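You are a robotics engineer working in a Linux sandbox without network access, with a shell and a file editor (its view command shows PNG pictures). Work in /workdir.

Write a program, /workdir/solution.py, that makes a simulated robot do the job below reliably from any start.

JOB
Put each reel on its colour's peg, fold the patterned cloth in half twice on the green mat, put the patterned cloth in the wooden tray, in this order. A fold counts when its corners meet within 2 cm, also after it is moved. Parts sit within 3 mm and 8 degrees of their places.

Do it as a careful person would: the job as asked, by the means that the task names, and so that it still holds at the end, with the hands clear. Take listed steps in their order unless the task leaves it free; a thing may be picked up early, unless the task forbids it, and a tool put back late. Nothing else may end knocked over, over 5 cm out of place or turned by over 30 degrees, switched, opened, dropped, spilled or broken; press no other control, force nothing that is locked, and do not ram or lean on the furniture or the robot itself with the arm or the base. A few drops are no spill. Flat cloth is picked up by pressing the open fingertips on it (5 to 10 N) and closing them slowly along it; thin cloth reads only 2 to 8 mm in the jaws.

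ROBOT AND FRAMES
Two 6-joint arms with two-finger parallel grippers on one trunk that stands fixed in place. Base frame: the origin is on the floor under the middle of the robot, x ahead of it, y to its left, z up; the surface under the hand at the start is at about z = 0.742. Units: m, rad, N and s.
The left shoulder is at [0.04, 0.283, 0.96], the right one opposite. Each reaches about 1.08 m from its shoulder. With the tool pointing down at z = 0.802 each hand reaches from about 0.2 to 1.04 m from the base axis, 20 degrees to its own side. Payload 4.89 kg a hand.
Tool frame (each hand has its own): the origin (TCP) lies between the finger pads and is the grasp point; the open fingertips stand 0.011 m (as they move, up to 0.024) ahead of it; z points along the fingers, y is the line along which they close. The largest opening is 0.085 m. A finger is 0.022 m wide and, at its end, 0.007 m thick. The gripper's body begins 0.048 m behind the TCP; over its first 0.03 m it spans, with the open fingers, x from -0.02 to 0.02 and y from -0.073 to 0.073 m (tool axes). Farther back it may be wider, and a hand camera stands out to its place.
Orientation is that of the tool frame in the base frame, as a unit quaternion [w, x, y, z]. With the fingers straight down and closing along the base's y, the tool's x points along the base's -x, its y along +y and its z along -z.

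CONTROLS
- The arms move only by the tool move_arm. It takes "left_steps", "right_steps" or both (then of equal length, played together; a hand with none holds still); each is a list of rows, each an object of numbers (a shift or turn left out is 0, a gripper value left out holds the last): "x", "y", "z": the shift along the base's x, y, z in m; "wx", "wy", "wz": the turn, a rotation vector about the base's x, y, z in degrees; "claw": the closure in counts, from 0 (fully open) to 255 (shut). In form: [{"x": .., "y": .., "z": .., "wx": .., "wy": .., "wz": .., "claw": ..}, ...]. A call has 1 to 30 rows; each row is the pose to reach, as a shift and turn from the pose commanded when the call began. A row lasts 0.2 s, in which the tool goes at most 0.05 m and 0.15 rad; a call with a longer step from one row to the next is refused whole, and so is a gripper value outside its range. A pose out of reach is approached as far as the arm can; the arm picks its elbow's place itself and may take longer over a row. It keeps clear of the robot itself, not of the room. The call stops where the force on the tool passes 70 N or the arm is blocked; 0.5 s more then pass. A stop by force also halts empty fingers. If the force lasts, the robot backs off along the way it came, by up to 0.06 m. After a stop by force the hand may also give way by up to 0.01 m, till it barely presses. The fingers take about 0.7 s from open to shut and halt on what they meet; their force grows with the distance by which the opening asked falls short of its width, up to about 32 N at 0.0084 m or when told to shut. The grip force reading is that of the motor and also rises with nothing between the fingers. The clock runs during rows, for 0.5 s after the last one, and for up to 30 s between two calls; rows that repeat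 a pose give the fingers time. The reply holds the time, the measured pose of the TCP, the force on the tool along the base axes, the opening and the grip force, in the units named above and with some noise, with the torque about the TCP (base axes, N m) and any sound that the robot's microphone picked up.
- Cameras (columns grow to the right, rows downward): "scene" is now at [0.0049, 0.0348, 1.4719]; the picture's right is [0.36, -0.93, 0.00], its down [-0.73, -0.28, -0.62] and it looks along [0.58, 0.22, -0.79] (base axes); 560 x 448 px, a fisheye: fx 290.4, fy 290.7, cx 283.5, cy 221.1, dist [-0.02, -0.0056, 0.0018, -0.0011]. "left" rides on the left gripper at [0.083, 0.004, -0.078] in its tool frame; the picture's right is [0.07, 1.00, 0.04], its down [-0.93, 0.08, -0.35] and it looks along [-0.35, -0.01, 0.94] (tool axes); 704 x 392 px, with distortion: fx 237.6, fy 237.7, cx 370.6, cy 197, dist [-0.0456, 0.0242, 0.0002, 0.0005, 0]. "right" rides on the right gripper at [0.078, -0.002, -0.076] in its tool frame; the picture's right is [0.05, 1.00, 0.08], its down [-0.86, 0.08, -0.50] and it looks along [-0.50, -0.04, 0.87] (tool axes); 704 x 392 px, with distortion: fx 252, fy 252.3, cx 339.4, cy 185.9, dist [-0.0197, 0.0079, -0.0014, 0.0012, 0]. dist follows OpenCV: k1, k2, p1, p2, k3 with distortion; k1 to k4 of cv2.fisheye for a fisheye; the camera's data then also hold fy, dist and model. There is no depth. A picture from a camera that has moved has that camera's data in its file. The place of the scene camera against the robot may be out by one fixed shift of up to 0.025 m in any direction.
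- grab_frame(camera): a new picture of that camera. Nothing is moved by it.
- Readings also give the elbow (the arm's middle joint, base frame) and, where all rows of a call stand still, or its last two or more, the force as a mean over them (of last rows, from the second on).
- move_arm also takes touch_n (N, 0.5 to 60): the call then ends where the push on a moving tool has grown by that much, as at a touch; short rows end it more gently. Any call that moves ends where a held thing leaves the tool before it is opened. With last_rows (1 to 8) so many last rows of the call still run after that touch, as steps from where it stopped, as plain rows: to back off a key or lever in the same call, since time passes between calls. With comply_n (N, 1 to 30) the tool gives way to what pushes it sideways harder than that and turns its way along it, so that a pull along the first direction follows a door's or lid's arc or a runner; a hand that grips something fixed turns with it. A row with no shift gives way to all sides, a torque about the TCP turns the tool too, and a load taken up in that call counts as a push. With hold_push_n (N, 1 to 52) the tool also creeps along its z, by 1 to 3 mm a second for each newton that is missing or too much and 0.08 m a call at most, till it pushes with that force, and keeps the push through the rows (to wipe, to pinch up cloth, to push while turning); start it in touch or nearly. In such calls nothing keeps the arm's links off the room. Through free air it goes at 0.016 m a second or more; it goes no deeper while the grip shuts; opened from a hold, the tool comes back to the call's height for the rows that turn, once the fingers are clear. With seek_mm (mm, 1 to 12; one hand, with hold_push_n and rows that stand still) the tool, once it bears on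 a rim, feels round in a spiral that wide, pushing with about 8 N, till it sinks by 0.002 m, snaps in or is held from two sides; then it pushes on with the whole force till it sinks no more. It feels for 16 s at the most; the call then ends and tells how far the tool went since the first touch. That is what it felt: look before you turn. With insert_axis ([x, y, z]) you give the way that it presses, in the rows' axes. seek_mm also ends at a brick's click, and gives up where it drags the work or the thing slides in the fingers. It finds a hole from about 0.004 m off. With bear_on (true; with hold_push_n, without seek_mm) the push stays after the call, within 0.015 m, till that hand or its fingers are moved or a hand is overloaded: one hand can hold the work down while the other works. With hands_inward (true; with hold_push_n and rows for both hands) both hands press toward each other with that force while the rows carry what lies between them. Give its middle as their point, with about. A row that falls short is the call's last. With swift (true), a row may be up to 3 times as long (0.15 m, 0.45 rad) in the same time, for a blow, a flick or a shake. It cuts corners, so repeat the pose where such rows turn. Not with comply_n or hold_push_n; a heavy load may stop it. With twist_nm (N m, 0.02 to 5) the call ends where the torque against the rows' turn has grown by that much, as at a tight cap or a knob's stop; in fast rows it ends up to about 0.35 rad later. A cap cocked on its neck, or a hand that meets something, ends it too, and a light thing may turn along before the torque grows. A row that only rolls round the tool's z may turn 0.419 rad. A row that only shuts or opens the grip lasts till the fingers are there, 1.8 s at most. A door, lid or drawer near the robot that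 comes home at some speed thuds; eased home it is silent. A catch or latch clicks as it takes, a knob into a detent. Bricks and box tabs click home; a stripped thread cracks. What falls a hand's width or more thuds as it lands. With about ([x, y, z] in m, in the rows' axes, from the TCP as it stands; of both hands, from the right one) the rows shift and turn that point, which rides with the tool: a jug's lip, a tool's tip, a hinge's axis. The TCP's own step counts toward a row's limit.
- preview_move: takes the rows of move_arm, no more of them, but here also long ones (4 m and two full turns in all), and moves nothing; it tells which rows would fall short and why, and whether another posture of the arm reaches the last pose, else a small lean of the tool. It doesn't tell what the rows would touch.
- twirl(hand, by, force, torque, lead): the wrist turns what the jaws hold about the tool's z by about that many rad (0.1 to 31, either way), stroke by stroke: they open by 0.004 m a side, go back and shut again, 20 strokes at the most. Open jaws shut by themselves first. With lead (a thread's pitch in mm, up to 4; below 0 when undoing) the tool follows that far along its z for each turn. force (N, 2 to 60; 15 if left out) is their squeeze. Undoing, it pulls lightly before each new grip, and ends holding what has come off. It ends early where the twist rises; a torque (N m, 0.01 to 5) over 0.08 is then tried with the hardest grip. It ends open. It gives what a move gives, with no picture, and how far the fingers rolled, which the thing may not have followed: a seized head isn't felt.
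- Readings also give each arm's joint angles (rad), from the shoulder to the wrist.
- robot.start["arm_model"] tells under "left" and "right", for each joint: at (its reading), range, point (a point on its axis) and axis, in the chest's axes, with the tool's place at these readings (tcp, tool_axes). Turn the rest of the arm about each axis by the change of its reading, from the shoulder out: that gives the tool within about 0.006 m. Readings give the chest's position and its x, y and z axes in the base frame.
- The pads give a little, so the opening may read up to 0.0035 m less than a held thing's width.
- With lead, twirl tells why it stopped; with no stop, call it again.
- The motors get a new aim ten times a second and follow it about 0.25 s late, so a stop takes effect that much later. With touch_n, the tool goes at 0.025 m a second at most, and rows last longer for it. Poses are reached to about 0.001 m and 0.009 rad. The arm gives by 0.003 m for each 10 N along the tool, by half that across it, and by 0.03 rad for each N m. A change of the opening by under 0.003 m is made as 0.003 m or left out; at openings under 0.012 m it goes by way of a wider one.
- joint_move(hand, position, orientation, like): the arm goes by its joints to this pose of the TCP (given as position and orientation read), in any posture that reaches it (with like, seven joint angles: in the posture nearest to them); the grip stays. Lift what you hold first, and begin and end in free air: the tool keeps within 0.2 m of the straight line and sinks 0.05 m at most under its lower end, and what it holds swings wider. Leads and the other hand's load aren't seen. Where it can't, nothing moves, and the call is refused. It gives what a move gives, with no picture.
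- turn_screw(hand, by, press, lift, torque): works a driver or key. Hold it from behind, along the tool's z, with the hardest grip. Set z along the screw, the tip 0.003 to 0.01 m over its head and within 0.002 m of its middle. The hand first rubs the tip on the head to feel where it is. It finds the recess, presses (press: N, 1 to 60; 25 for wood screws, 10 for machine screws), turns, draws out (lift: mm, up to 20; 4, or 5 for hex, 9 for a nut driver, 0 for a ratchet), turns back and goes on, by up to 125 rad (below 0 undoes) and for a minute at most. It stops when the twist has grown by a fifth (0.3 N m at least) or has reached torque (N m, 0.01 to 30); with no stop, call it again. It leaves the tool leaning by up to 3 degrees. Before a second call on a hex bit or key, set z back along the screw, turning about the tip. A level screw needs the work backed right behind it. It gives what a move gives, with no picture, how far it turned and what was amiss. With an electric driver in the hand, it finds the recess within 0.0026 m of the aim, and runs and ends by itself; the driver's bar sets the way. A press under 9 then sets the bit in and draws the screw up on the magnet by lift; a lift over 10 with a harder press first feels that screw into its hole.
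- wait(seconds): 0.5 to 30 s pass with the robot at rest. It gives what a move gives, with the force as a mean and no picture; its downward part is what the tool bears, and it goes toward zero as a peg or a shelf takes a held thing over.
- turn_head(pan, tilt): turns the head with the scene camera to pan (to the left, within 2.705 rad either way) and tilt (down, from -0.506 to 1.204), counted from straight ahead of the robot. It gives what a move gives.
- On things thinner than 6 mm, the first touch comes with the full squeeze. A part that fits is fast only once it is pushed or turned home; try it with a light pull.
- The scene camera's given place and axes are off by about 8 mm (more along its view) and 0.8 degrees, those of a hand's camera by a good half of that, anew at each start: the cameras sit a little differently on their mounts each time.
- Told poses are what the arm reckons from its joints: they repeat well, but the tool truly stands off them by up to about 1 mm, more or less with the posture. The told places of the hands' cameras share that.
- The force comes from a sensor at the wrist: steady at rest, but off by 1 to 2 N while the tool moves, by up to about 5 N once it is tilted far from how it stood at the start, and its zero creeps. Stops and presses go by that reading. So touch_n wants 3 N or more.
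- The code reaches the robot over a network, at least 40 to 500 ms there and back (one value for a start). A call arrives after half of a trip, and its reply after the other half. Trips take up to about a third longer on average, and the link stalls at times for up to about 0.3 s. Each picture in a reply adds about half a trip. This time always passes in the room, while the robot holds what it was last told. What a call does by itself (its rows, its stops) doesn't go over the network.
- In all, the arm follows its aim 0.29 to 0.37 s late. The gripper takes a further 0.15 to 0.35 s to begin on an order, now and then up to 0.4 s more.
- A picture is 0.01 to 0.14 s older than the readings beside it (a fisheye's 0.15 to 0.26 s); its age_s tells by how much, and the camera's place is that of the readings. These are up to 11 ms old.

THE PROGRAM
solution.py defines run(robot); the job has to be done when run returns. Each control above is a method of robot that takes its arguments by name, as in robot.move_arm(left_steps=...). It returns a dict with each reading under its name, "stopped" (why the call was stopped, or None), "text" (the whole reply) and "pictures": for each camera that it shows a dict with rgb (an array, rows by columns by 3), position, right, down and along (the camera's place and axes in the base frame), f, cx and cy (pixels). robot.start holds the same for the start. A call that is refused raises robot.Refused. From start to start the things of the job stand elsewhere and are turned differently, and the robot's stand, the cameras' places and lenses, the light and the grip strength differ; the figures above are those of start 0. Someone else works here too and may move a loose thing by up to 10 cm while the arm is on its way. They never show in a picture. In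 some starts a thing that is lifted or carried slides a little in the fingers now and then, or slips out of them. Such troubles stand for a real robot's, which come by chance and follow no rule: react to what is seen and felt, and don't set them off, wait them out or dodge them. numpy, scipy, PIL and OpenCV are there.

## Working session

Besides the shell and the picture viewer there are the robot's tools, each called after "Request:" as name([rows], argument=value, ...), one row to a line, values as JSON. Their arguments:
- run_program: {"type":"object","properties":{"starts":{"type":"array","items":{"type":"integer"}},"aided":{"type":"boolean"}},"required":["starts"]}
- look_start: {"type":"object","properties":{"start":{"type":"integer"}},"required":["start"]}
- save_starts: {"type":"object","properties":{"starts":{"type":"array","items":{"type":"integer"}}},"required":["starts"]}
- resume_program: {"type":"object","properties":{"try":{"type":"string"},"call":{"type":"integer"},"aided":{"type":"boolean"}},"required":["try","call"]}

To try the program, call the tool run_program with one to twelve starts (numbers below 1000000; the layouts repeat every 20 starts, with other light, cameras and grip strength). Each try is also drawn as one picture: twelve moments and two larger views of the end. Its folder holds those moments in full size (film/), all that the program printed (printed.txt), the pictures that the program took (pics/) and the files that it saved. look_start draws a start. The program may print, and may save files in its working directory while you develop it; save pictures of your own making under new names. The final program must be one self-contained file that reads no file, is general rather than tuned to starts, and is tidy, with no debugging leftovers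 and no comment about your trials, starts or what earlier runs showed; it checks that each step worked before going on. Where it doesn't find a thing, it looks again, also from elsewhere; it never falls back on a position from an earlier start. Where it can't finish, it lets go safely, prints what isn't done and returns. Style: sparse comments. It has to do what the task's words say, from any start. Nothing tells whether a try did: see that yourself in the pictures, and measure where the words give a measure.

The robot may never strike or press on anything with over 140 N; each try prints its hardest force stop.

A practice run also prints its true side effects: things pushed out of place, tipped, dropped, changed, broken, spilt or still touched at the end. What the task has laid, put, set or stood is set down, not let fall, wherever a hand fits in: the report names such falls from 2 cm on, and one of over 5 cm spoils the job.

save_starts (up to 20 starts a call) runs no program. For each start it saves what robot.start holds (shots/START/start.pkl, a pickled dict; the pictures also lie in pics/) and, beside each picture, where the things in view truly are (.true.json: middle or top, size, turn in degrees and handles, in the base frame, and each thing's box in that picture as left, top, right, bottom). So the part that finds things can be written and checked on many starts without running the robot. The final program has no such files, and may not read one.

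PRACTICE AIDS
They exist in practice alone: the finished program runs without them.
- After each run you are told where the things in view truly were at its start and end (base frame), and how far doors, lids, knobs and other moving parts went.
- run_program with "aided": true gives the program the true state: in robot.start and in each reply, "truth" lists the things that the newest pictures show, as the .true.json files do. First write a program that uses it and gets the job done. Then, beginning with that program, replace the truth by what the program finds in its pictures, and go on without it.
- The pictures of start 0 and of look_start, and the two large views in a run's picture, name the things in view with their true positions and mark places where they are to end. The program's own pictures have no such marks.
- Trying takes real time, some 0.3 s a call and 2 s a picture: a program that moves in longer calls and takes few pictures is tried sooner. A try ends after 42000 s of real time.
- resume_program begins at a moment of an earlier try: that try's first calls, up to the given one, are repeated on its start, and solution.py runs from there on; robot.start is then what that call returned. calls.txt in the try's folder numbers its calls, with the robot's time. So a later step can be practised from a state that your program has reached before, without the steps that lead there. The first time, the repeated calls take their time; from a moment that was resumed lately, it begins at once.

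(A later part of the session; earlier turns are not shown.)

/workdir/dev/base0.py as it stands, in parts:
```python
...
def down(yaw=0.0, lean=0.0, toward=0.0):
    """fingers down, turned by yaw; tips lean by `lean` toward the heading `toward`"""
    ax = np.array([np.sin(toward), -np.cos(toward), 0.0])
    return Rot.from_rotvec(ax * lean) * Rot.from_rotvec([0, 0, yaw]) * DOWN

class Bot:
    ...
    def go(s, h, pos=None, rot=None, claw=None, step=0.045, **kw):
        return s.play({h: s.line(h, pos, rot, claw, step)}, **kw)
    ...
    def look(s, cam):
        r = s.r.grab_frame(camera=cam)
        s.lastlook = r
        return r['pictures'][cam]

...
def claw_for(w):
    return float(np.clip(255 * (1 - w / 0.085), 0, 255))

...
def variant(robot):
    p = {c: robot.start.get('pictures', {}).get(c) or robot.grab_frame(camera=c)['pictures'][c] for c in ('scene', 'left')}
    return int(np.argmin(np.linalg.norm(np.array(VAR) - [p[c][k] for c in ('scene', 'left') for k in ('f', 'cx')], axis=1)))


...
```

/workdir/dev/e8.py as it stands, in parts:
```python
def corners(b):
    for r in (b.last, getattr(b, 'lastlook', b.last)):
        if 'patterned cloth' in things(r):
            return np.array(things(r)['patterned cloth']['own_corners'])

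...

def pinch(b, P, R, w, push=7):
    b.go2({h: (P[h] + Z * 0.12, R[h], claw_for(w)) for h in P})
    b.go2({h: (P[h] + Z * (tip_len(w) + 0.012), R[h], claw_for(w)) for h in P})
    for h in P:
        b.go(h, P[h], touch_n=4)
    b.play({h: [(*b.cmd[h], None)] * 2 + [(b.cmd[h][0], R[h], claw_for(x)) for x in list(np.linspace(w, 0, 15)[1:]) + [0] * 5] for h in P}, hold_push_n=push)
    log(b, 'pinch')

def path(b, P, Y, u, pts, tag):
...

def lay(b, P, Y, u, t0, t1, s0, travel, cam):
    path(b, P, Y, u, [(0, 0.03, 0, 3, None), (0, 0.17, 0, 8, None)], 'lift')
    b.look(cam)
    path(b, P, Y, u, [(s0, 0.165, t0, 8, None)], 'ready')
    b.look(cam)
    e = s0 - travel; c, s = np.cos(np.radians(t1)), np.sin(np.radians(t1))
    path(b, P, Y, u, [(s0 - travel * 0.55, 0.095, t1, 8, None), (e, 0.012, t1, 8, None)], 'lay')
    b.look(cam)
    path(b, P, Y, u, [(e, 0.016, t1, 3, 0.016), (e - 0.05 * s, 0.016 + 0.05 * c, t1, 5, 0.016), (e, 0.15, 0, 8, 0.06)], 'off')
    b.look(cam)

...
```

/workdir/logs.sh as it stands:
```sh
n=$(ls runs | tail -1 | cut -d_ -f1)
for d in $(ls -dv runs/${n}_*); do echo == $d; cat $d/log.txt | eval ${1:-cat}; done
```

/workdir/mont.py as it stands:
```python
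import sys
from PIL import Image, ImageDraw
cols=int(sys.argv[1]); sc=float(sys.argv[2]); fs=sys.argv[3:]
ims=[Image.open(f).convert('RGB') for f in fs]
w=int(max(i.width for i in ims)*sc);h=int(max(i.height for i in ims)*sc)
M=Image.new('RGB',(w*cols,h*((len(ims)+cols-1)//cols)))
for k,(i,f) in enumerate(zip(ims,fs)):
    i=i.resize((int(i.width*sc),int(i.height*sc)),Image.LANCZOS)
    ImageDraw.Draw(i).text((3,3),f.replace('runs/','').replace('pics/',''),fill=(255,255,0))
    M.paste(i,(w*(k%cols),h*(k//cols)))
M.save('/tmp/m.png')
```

View /tmp/m.png

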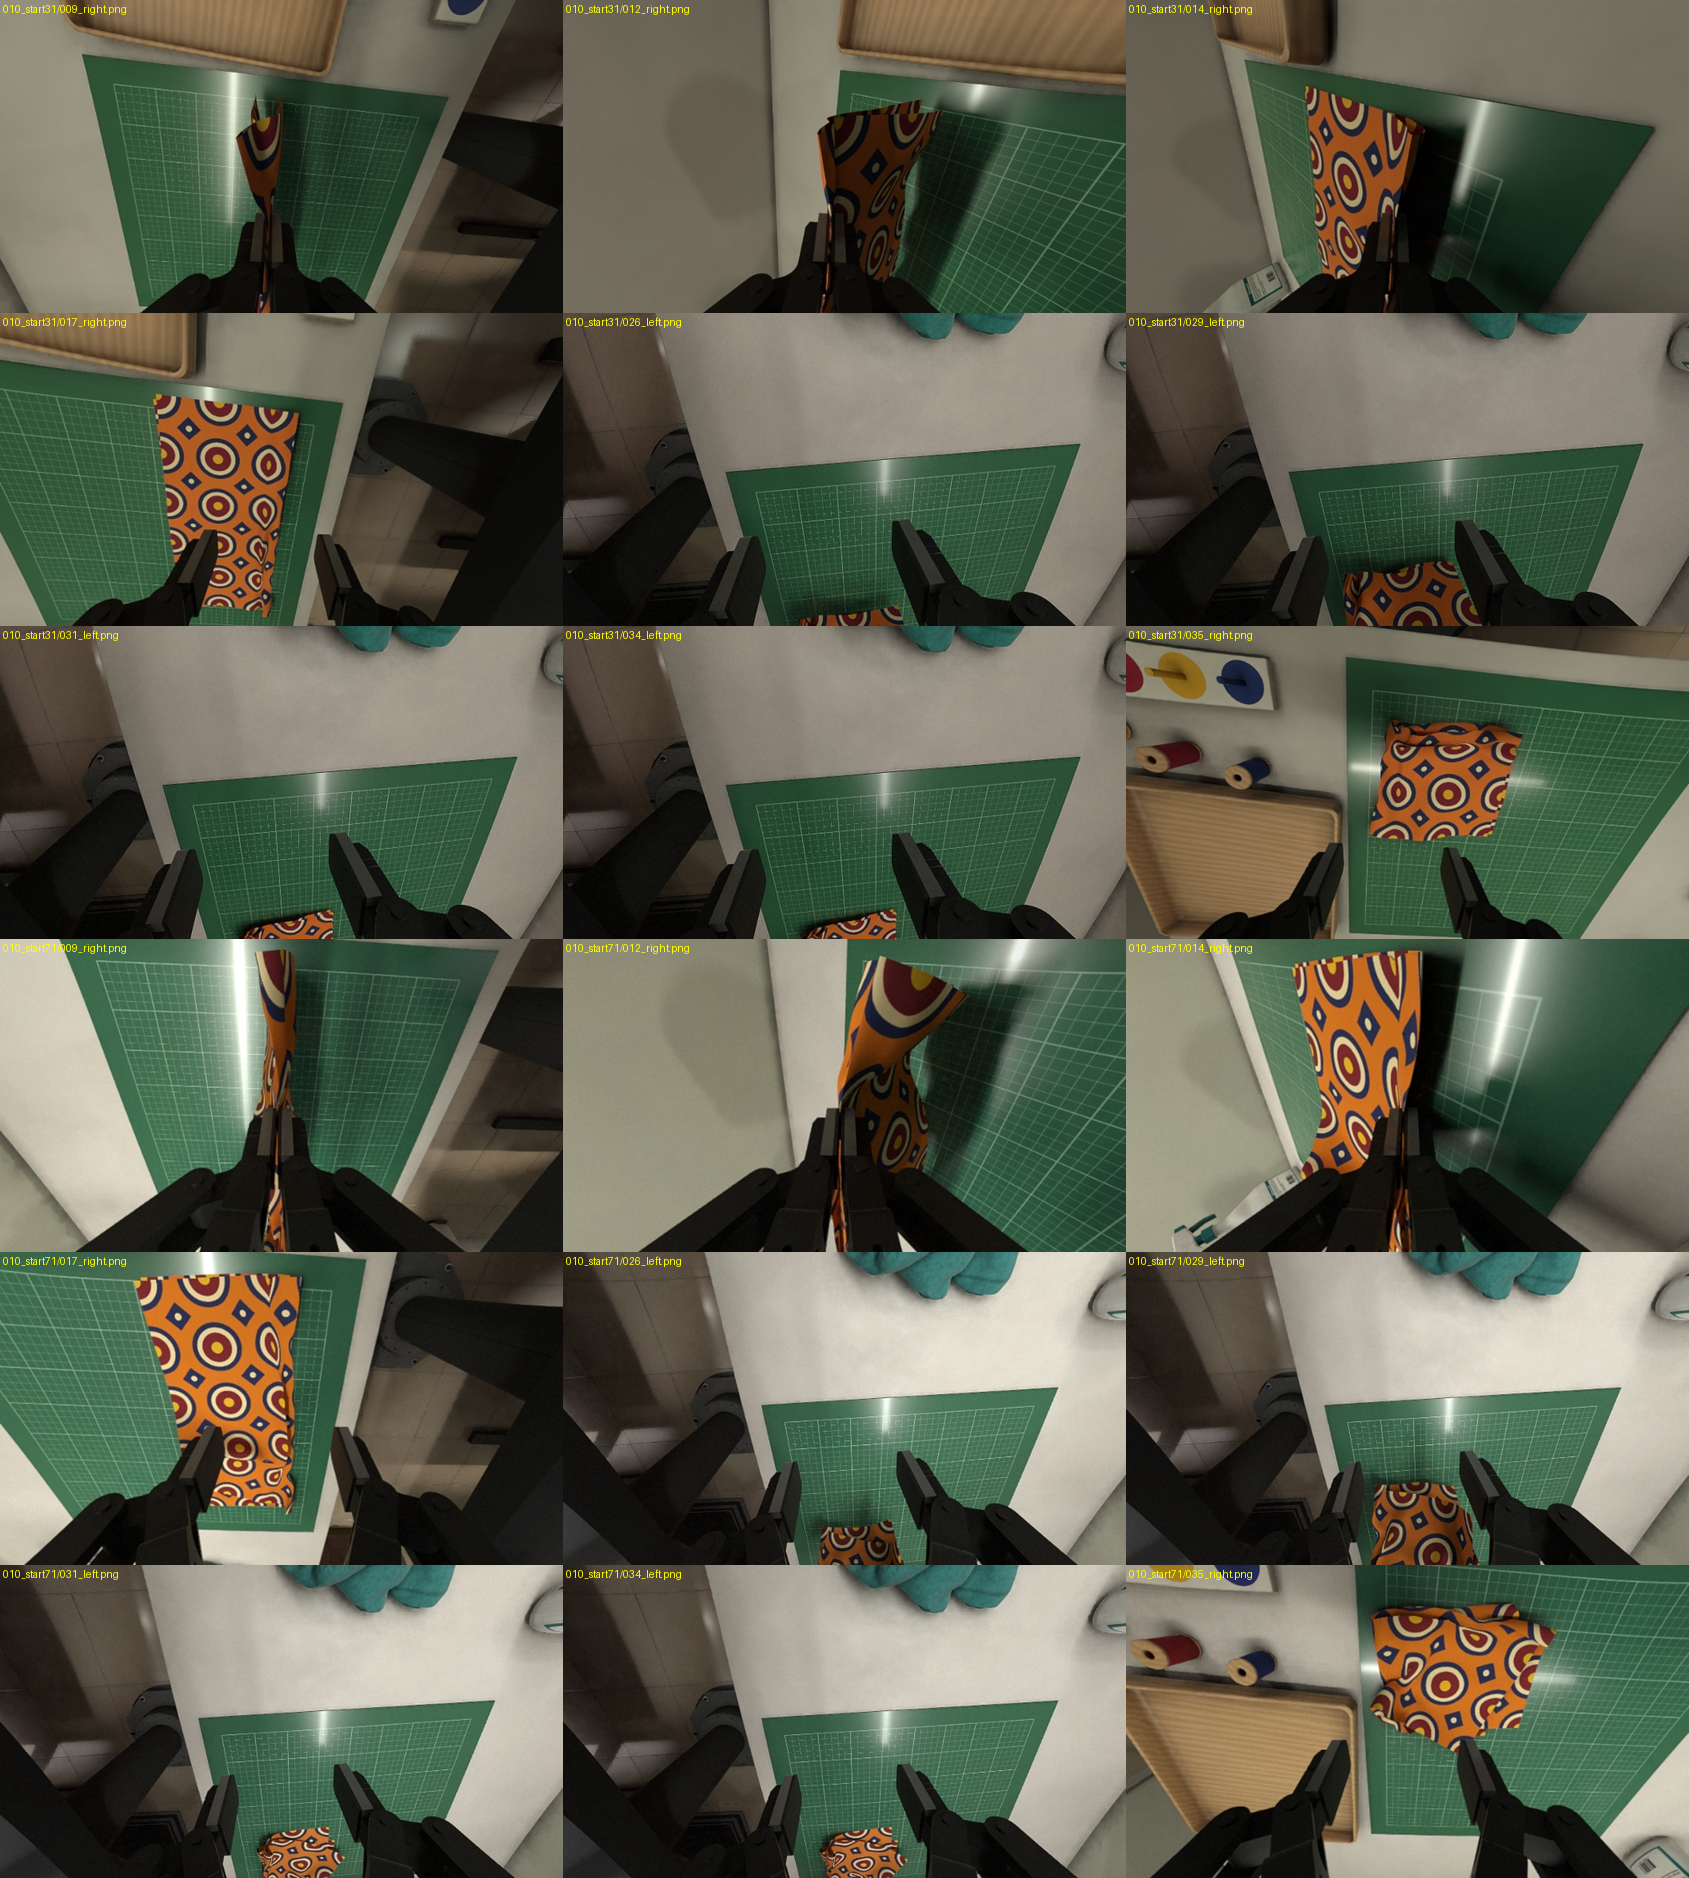

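```bash
cd /workdir; python3 - <<'E'
s=open('dev/e8.py').read()
s=s[:s.index('def lay(')]
s=s.replace("def pinch(b, P, R, w, push=7):","def pinch(b, P, R, w, push=7, n=14, wig=0.0003):")
s=s.replace("[(b.cmd[h][0], R[h], claw_for(x)) for x in list(np.linspace(w, 0, 15)[1:]) + [0] * 5]","[(b.cmd[h][0] + R[h].apply([wig * (k % 2) * (k < n), 0, 0]), R[h], claw_for(x)) for k, x in enumerate(list(np.linspace(w, 0, n + 1)[1:]) + [0] * 5, 1)]")
open('dev/lib1.py','w').write(s)
E
cat > dev/e9.py <<'E'

def lay(b, P, Y, u, t1, s0, travel, hang, zend=0.012):
    path(b, P, Y, u, [(0, 0.03, 0, 3, None), (0, hang + 0.025, 0, 6, None)], 'lift')
    path(b, P, Y, u, [(s0, hang + 0.015, t1, 7, None)], 'ready')
    e = s0 - travel; c, s = np.cos(np.radians(t1)), np.sin(np.radians(t1))
    path(b, P, Y, u, [(s0, hang + 0.003, t1, 1, None), (s0 - travel * 0.3, hang - 0.025, t1, 3, None), (s0 - travel * 0.6, hang - 0.06, t1, 3, None), (e, zend, t1, 6, None)], 'lay')
    path(b, P, Y, u, [(e, zend + 0.004, t1, 3, 0.016), (e - 0.05 * s, zend + 0.004 + 0.05 * c, t1, 3, 0.016), (e + 0.05, 0.08, 0, 7, 0.085)], 'off')

def run(robot):
    b = Bot(robot)
    w, side, n, wig = [
      (0.072, 0.036, 14, 0.0003),
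      (0.072, 0.018, 14, 0.001),
      (0.085, 0.03, 16, 0.0006),
      (0.06, 0.03, 4, 0.0),
      (0.048, 0.03, 10, 0.0006),
      (0.066, 0.045, 14, 0.0006),
      ][variant(robot)]
    C = corners(b); c = C.mean(0)
    u = C[0] + C[1] - C[2] - C[3]; u /= np.linalg.norm(u); v = np.cross(Z, u)
    yaw = np.arctan2(u[1], u[0])
    Y = dict(left=yaw - np.pi / 2, right=yaw + np.pi / 2)
    P = dict(left=c + v * (0.18 - side), right=c - v * (0.18 - side))
    pinch(b, P, {h: down(Y[h]) for h in P}, w, 7, n, wig)
    b.look('right')
    lay(b, P, Y, u, 45, 0.1, 0.25, 0.18 - w / 2)
    b.go('right', P['right'] - u * 0.1 - v * 0.04 + Z * 0.07)
    b.look('right')
    b.go('right', P['right'] - u * 0.1 + v * 0.1 + Z * 0.2)
    b.look('right')
E
cat dev/base0.py dev/lib1.py dev/e9.py > solution.py
```

```text
(no output)
```

Request:
run_program(starts=[11,31,51,71,91,111], aided=true)

```text
start 11: the program ran to its end; ended at 45 s after 14 calls; force stops 0; side effects: none; picture: runs/011_start11/film.png
truly, at the start (base frame, m): blue thread reel middle [0.537, -0.279, 0.761], turned 87.0 degrees; yellow thread reel middle [0.49, -0.426, 0.761], turned 171.0 degrees; red thread reel middle [0.517, -0.359, 0.761], turned -63.0 degrees; patterned cloth middle [0.656, 0.022, 0.743], its own corners [[0.828, -0.165, 0.742], [0.845, 0.191, 0.742], [0.485, 0.209, 0.742], [0.469, -0.15, 0.742]], 100% lying open; green mat top [0.664, 0.051, 0.742], turned 85.0 degrees; order tray top [0.7, -0.332, 0.745], turned -99.0 degrees; reel holder middle [0.437, -0.323, 0.761], turned -95.0 degrees; wooden tray middle [0.7, -0.332, 0.756], turned -99.0 degrees
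truly, at the end (base frame, m): blue thread reel middle [0.537, -0.279, 0.761], turned 87.0 degrees; yellow thread reel middle [0.49, -0.426, 0.761], turned 171.0 degrees; red thread reel middle [0.517, -0.359, 0.761], turned -63.0 degrees; patterned cloth middle [0.563, 0.026, 0.744], its own corners [[0.639, -0.158, 0.743], [0.653, 0.202, 0.742], [0.649, 0.203, 0.742], [0.638, -0.157, 0.742]], 47% lying open; green mat top [0.664, 0.051, 0.742], turned 85.0 degrees; order tray top [0.7, -0.332, 0.745], turned -99.0 degrees; teal t-shirt middle [0.693, 0.515, 0.766], its own corners (two of the hem, then the upper outer ends) [[0.71, 0.505, 0.741], [0.681, 0.566, 0.741], [0.663, 0.604, 0.745], [0.752, 0.436, 0.741]], the middle of its top edge [0.702, 0.629, 0.741], 24% lying open; reel holder middle [0.437, -0.323, 0.761], turned -95.0 degrees; wooden tray middle [0.7, -0.332, 0.756], turned -99.0 degrees

start 31: the program ran to its end; ended at 55 s after 14 calls; force stops 0; side effects: none; picture: runs/011_start31/film.png
truly, at the start (base frame, m): blue thread reel middle [0.537, -0.279, 0.761], turned 87.0 degrees; yellow thread reel middle [0.49, -0.426, 0.761], turned 171.0 degrees; red thread reel middle [0.517, -0.359, 0.761], turned -63.0 degrees; patterned cloth middle [0.656, 0.022, 0.743], its own corners [[0.828, -0.165, 0.742], [0.845, 0.191, 0.742], [0.485, 0.209, 0.742], [0.469, -0.15, 0.742]], 100% lying open; green mat top [0.664, 0.051, 0.742], turned 85.0 degrees; order tray top [0.7, -0.332, 0.745], turned -99.0 degrees; reel holder middle [0.437, -0.323, 0.761], turned -95.0 degrees; wooden tray middle [0.7, -0.332, 0.756], turned -99.0 degrees
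truly, at the end (base frame, m): blue thread reel middle [0.537, -0.279, 0.761], turned 87.0 degrees; yellow thread reel middle [0.49, -0.426, 0.761], turned 171.0 degrees; red thread reel middle [0.517, -0.359, 0.761], turned -63.0 degrees; patterned cloth middle [0.659, 0.022, 0.743], its own corners [[0.793, -0.165, 0.742], [0.811, 0.194, 0.742], [0.527, 0.21, 0.742], [0.507, -0.15, 0.742]], 82% lying open; green mat top [0.664, 0.051, 0.742], turned 85.0 degrees; order tray top [0.7, -0.332, 0.745], turned -99.0 degrees; teal t-shirt middle [0.693, 0.515, 0.766], its own corners (two of the hem, then the upper outer ends) [[0.71, 0.505, 0.741], [0.681, 0.566, 0.741], [0.663, 0.604, 0.745], [0.752, 0.436, 0.741]], the middle of its top edge [0.702, 0.629, 0.741], 24% lying open; reel holder middle [0.437, -0.323, 0.761], turned -95.0 degrees; wooden tray middle [0.7, -0.332, 0.756], turned -99.0 degrees; spray bottle middle [0.97, 0.375, 0.875], turned 170.0 degrees

start 51: the program ran to its end; ended at 37 s after 14 calls; force stops 0; side effects: none; picture: runs/011_start51/film.png
truly, at the start (base frame, m): blue thread reel middle [0.537, -0.279, 0.761], turned 87.0 degrees; yellow thread reel middle [0.49, -0.426, 0.761], turned 171.0 degrees; red thread reel middle [0.517, -0.359, 0.761], turned -63.0 degrees; patterned cloth middle [0.656, 0.022, 0.743], its own corners [[0.828, -0.165, 0.742], [0.845, 0.191, 0.742], [0.485, 0.209, 0.742], [0.469, -0.15, 0.742]], 100% lying open; green mat top [0.664, 0.051, 0.742], turned 85.0 degrees; order tray top [0.7, -0.332, 0.745], turned -99.0 degrees; reel holder middle [0.437, -0.323, 0.761], turned -95.0 degrees; wooden tray middle [0.7, -0.332, 0.756], turned -99.0 degrees
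truly, at the end (base frame, m): blue thread reel middle [0.537, -0.279, 0.761], turned 87.0 degrees; yellow thread reel middle [0.49, -0.426, 0.761], turned 171.0 degrees; red thread reel middle [0.517, -0.359, 0.761], turned -63.0 degrees; patterned cloth middle [0.563, 0.025, 0.745], its own corners [[0.63, -0.159, 0.743], [0.65, 0.2, 0.743], [0.657, 0.201, 0.742], [0.638, -0.158, 0.742]], 46% lying open; green mat top [0.664, 0.051, 0.742], turned 85.0 degrees; order tray top [0.7, -0.332, 0.745], turned -99.0 degrees; teal t-shirt middle [0.693, 0.515, 0.766], its own corners (two of the hem, then the upper outer ends) [[0.71, 0.505, 0.741], [0.681, 0.566, 0.741], [0.663, 0.604, 0.745], [0.752, 0.436, 0.741]], the middle of its top edge [0.702, 0.629, 0.741], 24% lying open; reel holder middle [0.437, -0.323, 0.761], turned -95.0 degrees; wooden tray middle [0.7, -0.332, 0.756], turned -99.0 degrees

start 71: the program ran to its end; ended at 32 s after 14 calls; force stops 0; side effects: none; picture: runs/011_start71/film.png
truly, at the start (base frame, m): blue thread reel middle [0.537, -0.279, 0.761], turned 87.0 degrees; yellow thread reel middle [0.49, -0.426, 0.761], turned 171.0 degrees; red thread reel middle [0.517, -0.359, 0.761], turned -63.0 degrees; patterned cloth middle [0.656, 0.022, 0.743], its own corners [[0.828, -0.165, 0.742], [0.845, 0.191, 0.742], [0.485, 0.209, 0.742], [0.469, -0.15, 0.742]], 100% lying open; green mat top [0.664, 0.051, 0.742], turned 85.0 degrees; order tray top [0.7, -0.332, 0.745], turned -99.0 degrees; wooden tray middle [0.7, -0.332, 0.756], turned -99.0 degrees; reel holder middle [0.437, -0.323, 0.761], turned -95.0 degrees
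truly, at the end (base frame, m): blue thread reel middle [0.537, -0.279, 0.761], turned 87.0 degrees; yellow thread reel middle [0.49, -0.426, 0.761], turned 171.0 degrees; red thread reel middle [0.517, -0.359, 0.761], turned -63.0 degrees; patterned cloth middle [0.57, 0.026, 0.744], its own corners [[0.642, -0.161, 0.743], [0.662, 0.198, 0.743], [0.657, 0.206, 0.742], [0.65, -0.154, 0.742]], 45% lying open; green mat top [0.664, 0.051, 0.742], turned 85.0 degrees; order tray top [0.7, -0.332, 0.745], turned -99.0 degrees; teal t-shirt middle [0.693, 0.515, 0.766], its own corners (two of the hem, then the upper outer ends) [[0.71, 0.505, 0.741], [0.681, 0.566, 0.741], [0.663, 0.604, 0.745], [0.752, 0.436, 0.741]], the middle of its top edge [0.702, 0.629, 0.741], 24% lying open; reel holder middle [0.437, -0.323, 0.761], turned -95.0 degrees; wooden tray middle [0.7, -0.332, 0.756], turned -99.0 degrees

start 91: the program ran to its end; ended at 35 s after 14 calls; force stops 0; side effects: none; picture: runs/011_start91/film.png
truly, at the start (base frame, m): blue thread reel middle [0.537, -0.279, 0.761], turned 87.0 degrees; yellow thread reel middle [0.49, -0.426, 0.761], turned 171.0 degrees; red thread reel middle [0.517, -0.359, 0.761], turned -63.0 degrees; patterned cloth middle [0.656, 0.022, 0.743], its own corners [[0.828, -0.165, 0.742], [0.845, 0.191, 0.742], [0.485, 0.209, 0.742], [0.469, -0.15, 0.742]], 100% lying open; green mat top [0.664, 0.051, 0.742], turned 85.0 degrees; order tray top [0.7, -0.332, 0.745], turned -99.0 degrees; reel holder middle [0.437, -0.323, 0.761], turned -95.0 degrees; wooden tray middle [0.7, -0.332, 0.756], turned -99.0 degrees
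truly, at the end (base frame, m): blue thread reel middle [0.537, -0.279, 0.761], turned 87.0 degrees; yellow thread reel middle [0.49, -0.426, 0.761], turned 171.0 degrees; red thread reel middle [0.517, -0.359, 0.761], turned -63.0 degrees; patterned cloth middle [0.656, 0.021, 0.743], its own corners [[0.804, -0.166, 0.742], [0.821, 0.194, 0.742], [0.508, 0.209, 0.742], [0.491, -0.151, 0.742]], 89% lying open; green mat top [0.664, 0.051, 0.742], turned 85.0 degrees; order tray top [0.7, -0.332, 0.745], turned -99.0 degrees; teal t-shirt middle [0.693, 0.515, 0.766], its own corners (two of the hem, then the upper outer ends) [[0.71, 0.505, 0.741], [0.681, 0.566, 0.741], [0.663, 0.604, 0.745], [0.752, 0.436, 0.741]], the middle of its top edge [0.702, 0.629, 0.741], 24% lying open; reel holder middle [0.437, -0.323, 0.761], turned -95.0 degrees; wooden tray middle [0.7, -0.332, 0.756], turned -99.0 degrees

start 111: the program ran to its end; ended at 62 s after 14 calls; force stops 0; side effects: none; picture: runs/011_start111/film.png
truly, at the start (base frame, m): blue thread reel middle [0.537, -0.279, 0.761], turned 87.0 degrees; yellow thread reel middle [0.49, -0.426, 0.761], turned 171.0 degrees; red thread reel middle [0.517, -0.359, 0.761], turned -63.0 degrees; patterned cloth middle [0.656, 0.022, 0.743], its own corners [[0.828, -0.165, 0.742], [0.845, 0.191, 0.742], [0.485, 0.209, 0.742], [0.469, -0.15, 0.742]], 100% lying open; green mat top [0.664, 0.051, 0.742], turned 85.0 degrees; order tray top [0.7, -0.332, 0.745], turned -99.0 degrees; reel holder middle [0.437, -0.323, 0.761], turned -95.0 degrees; wooden tray middle [0.7, -0.332, 0.756], turned -99.0 degrees
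truly, at the end (base frame, m): blue thread reel middle [0.537, -0.279, 0.761], turned 87.0 degrees; yellow thread reel middle [0.49, -0.426, 0.761], turned 171.0 degrees; red thread reel middle [0.517, -0.359, 0.761], turned -63.0 degrees; patterned cloth middle [0.657, 0.021, 0.743], its own corners [[0.793, -0.166, 0.742], [0.813, 0.193, 0.742], [0.518, 0.207, 0.742], [0.501, -0.152, 0.742]], 84% lying open; green mat top [0.664, 0.051, 0.742], turned 85.0 degrees; order tray top [0.7, -0.332, 0.745], turned -99.0 degrees; teal t-shirt middle [0.693, 0.515, 0.766], its own corners (two of the hem, then the upper outer ends) [[0.71, 0.505, 0.741], [0.681, 0.566, 0.741], [0.663, 0.604, 0.745], [0.752, 0.436, 0.741]], the middle of its top edge [0.702, 0.629, 0.741], 24% lying open; reel holder middle [0.437, -0.323, 0.761], turned -95.0 degrees; wooden tray middle [0.7, -0.332, 0.756], turned -99.0 degrees
```

```bash
cd /workdir; bash logs.sh "grep -v ready"; python3 mont.py 3 0.7 $(for s in 11 31 51 71 91 111; do ls runs/011_start$s/pics/*.png | tail -3; done)
```

```text
== runs/011_start11
pinch 30.2 op 0.0016 0.0016 [[786 -167 742] [806 193 742] [527 209 742] [506 -150 742]] 0.81 0.763  
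lift 33.8 op 0.0016 0.0016 [[658 -158 766] [673 199 766] [629 199 773] [641 -157 766]] 0.08 0.927  
lay 39.1 op 0.0016 0.0016 [[640 -157 743] [654 203 742] [649 204 742] [638 -156 742]] 0.45 0.764  
off 42.4 op 0.0852 0.0852 [[639 -158 743] [653 202 742] [649 203 742] [638 -157 742]] 0.47 0.76  
== runs/011_start31
pinch 42.3 op 0.0 0.0 [[787 -165 742] [806 193 742] [536 210 742] [512 -150 742]] 0.78 0.754  
lift 43.5 op 0.0 0.0 [[793 -165 742] [811 194 742] [527 210 742] [507 -150 742]] 0.82 0.755 stopped in row 3 (left hand): the held thing left the tool; the comman 
lay 49.0 op 0.0 0.0 [[793 -165 742] [811 194 742] [527 210 742] [507 -150 742]] 0.82 0.755  
off 52.3 op 0.0852 0.0852 [[793 -165 742] [811 194 742] [527 210 742] [507 -150 742]] 0.82 0.755  
== runs/011_start51
pinch 19.6 op 0.0016 0.0016 [[783 -166 742] [804 194 742] [529 208 742] [511 -151 742]] 0.78 0.762  
lift 22.7 op 0.0016 0.0016 [[679 -158 772] [672 196 764] [665 198 755] [646 -159 759]] 0.1 0.92  
lay 28.7 op 0.0016 0.0016 [[631 -160 742] [651 200 743] [657 200 742] [638 -159 742]] 0.45 0.764  
off 32.2 op 0.0853 0.0853 [[630 -159 743] [650 200 743] [657 201 742] [638 -158 742]] 0.46 0.757  
== runs/011_start71
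pinch 17.3 op 0.0015 0.0015 [[797 -166 742] [816 193 742] [517 209 742] [498 -150 742]] 0.86 0.757  
lift 19.9 op 0.0015 0.0015 [[644 -159 769] [668 195 763] [649 205 768] [640 -153 760]] 0.08 0.927  
lay 25.4 op 0.0015 0.0015 [[642 -160 743] [663 198 743] [658 206 742] [649 -153 742]] 0.45 0.761  
off 28.7 op 0.0852 0.0848 [[642 -161 743] [662 198 743] [657 206 742] [650 -154 742]] 0.45 0.758  
== runs/011_start91
pinch 16.2 op 0.0 0.0 [[803 -166 742] [820 194 742] [512 208 742] [496 -151 742]] 0.88 0.754  
lift 20.4 op 0.0 0.0 [[804 -166 742] [821 194 742] [508 209 742] [491 -151 742]] 0.89 0.753  
lay 26.4 op 0.0 0.0 [[804 -166 742] [821 194 742] [508 209 742] [491 -151 742]] 0.89 0.753  
off 30.1 op 0.0851 0.0851 [[804 -166 742] [821 194 742] [508 209 742] [491 -151 742]] 0.89 0.753  
== runs/011_start111
pinch 47.6 op 0.0 0.0 [[789 -164 742] [806 195 742] [524 208 742] [508 -152 742]] 0.81 0.75  
lift 50.2 op 0.0 0.0 [[793 -166 742] [813 193 742] [518 207 742] [501 -152 742]] 0.84 0.751  
lay 55.7 op 0.0 0.0 [[793 -166 742] [813 193 742] [518 207 742] [501 -152 742]] 0.84 0.751  
off 59.0 op 0.0851 0.0851 [[793 -166 742] [813 193 742] [518 207 742] [501 -152 742]] 0.84 0.751  
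```

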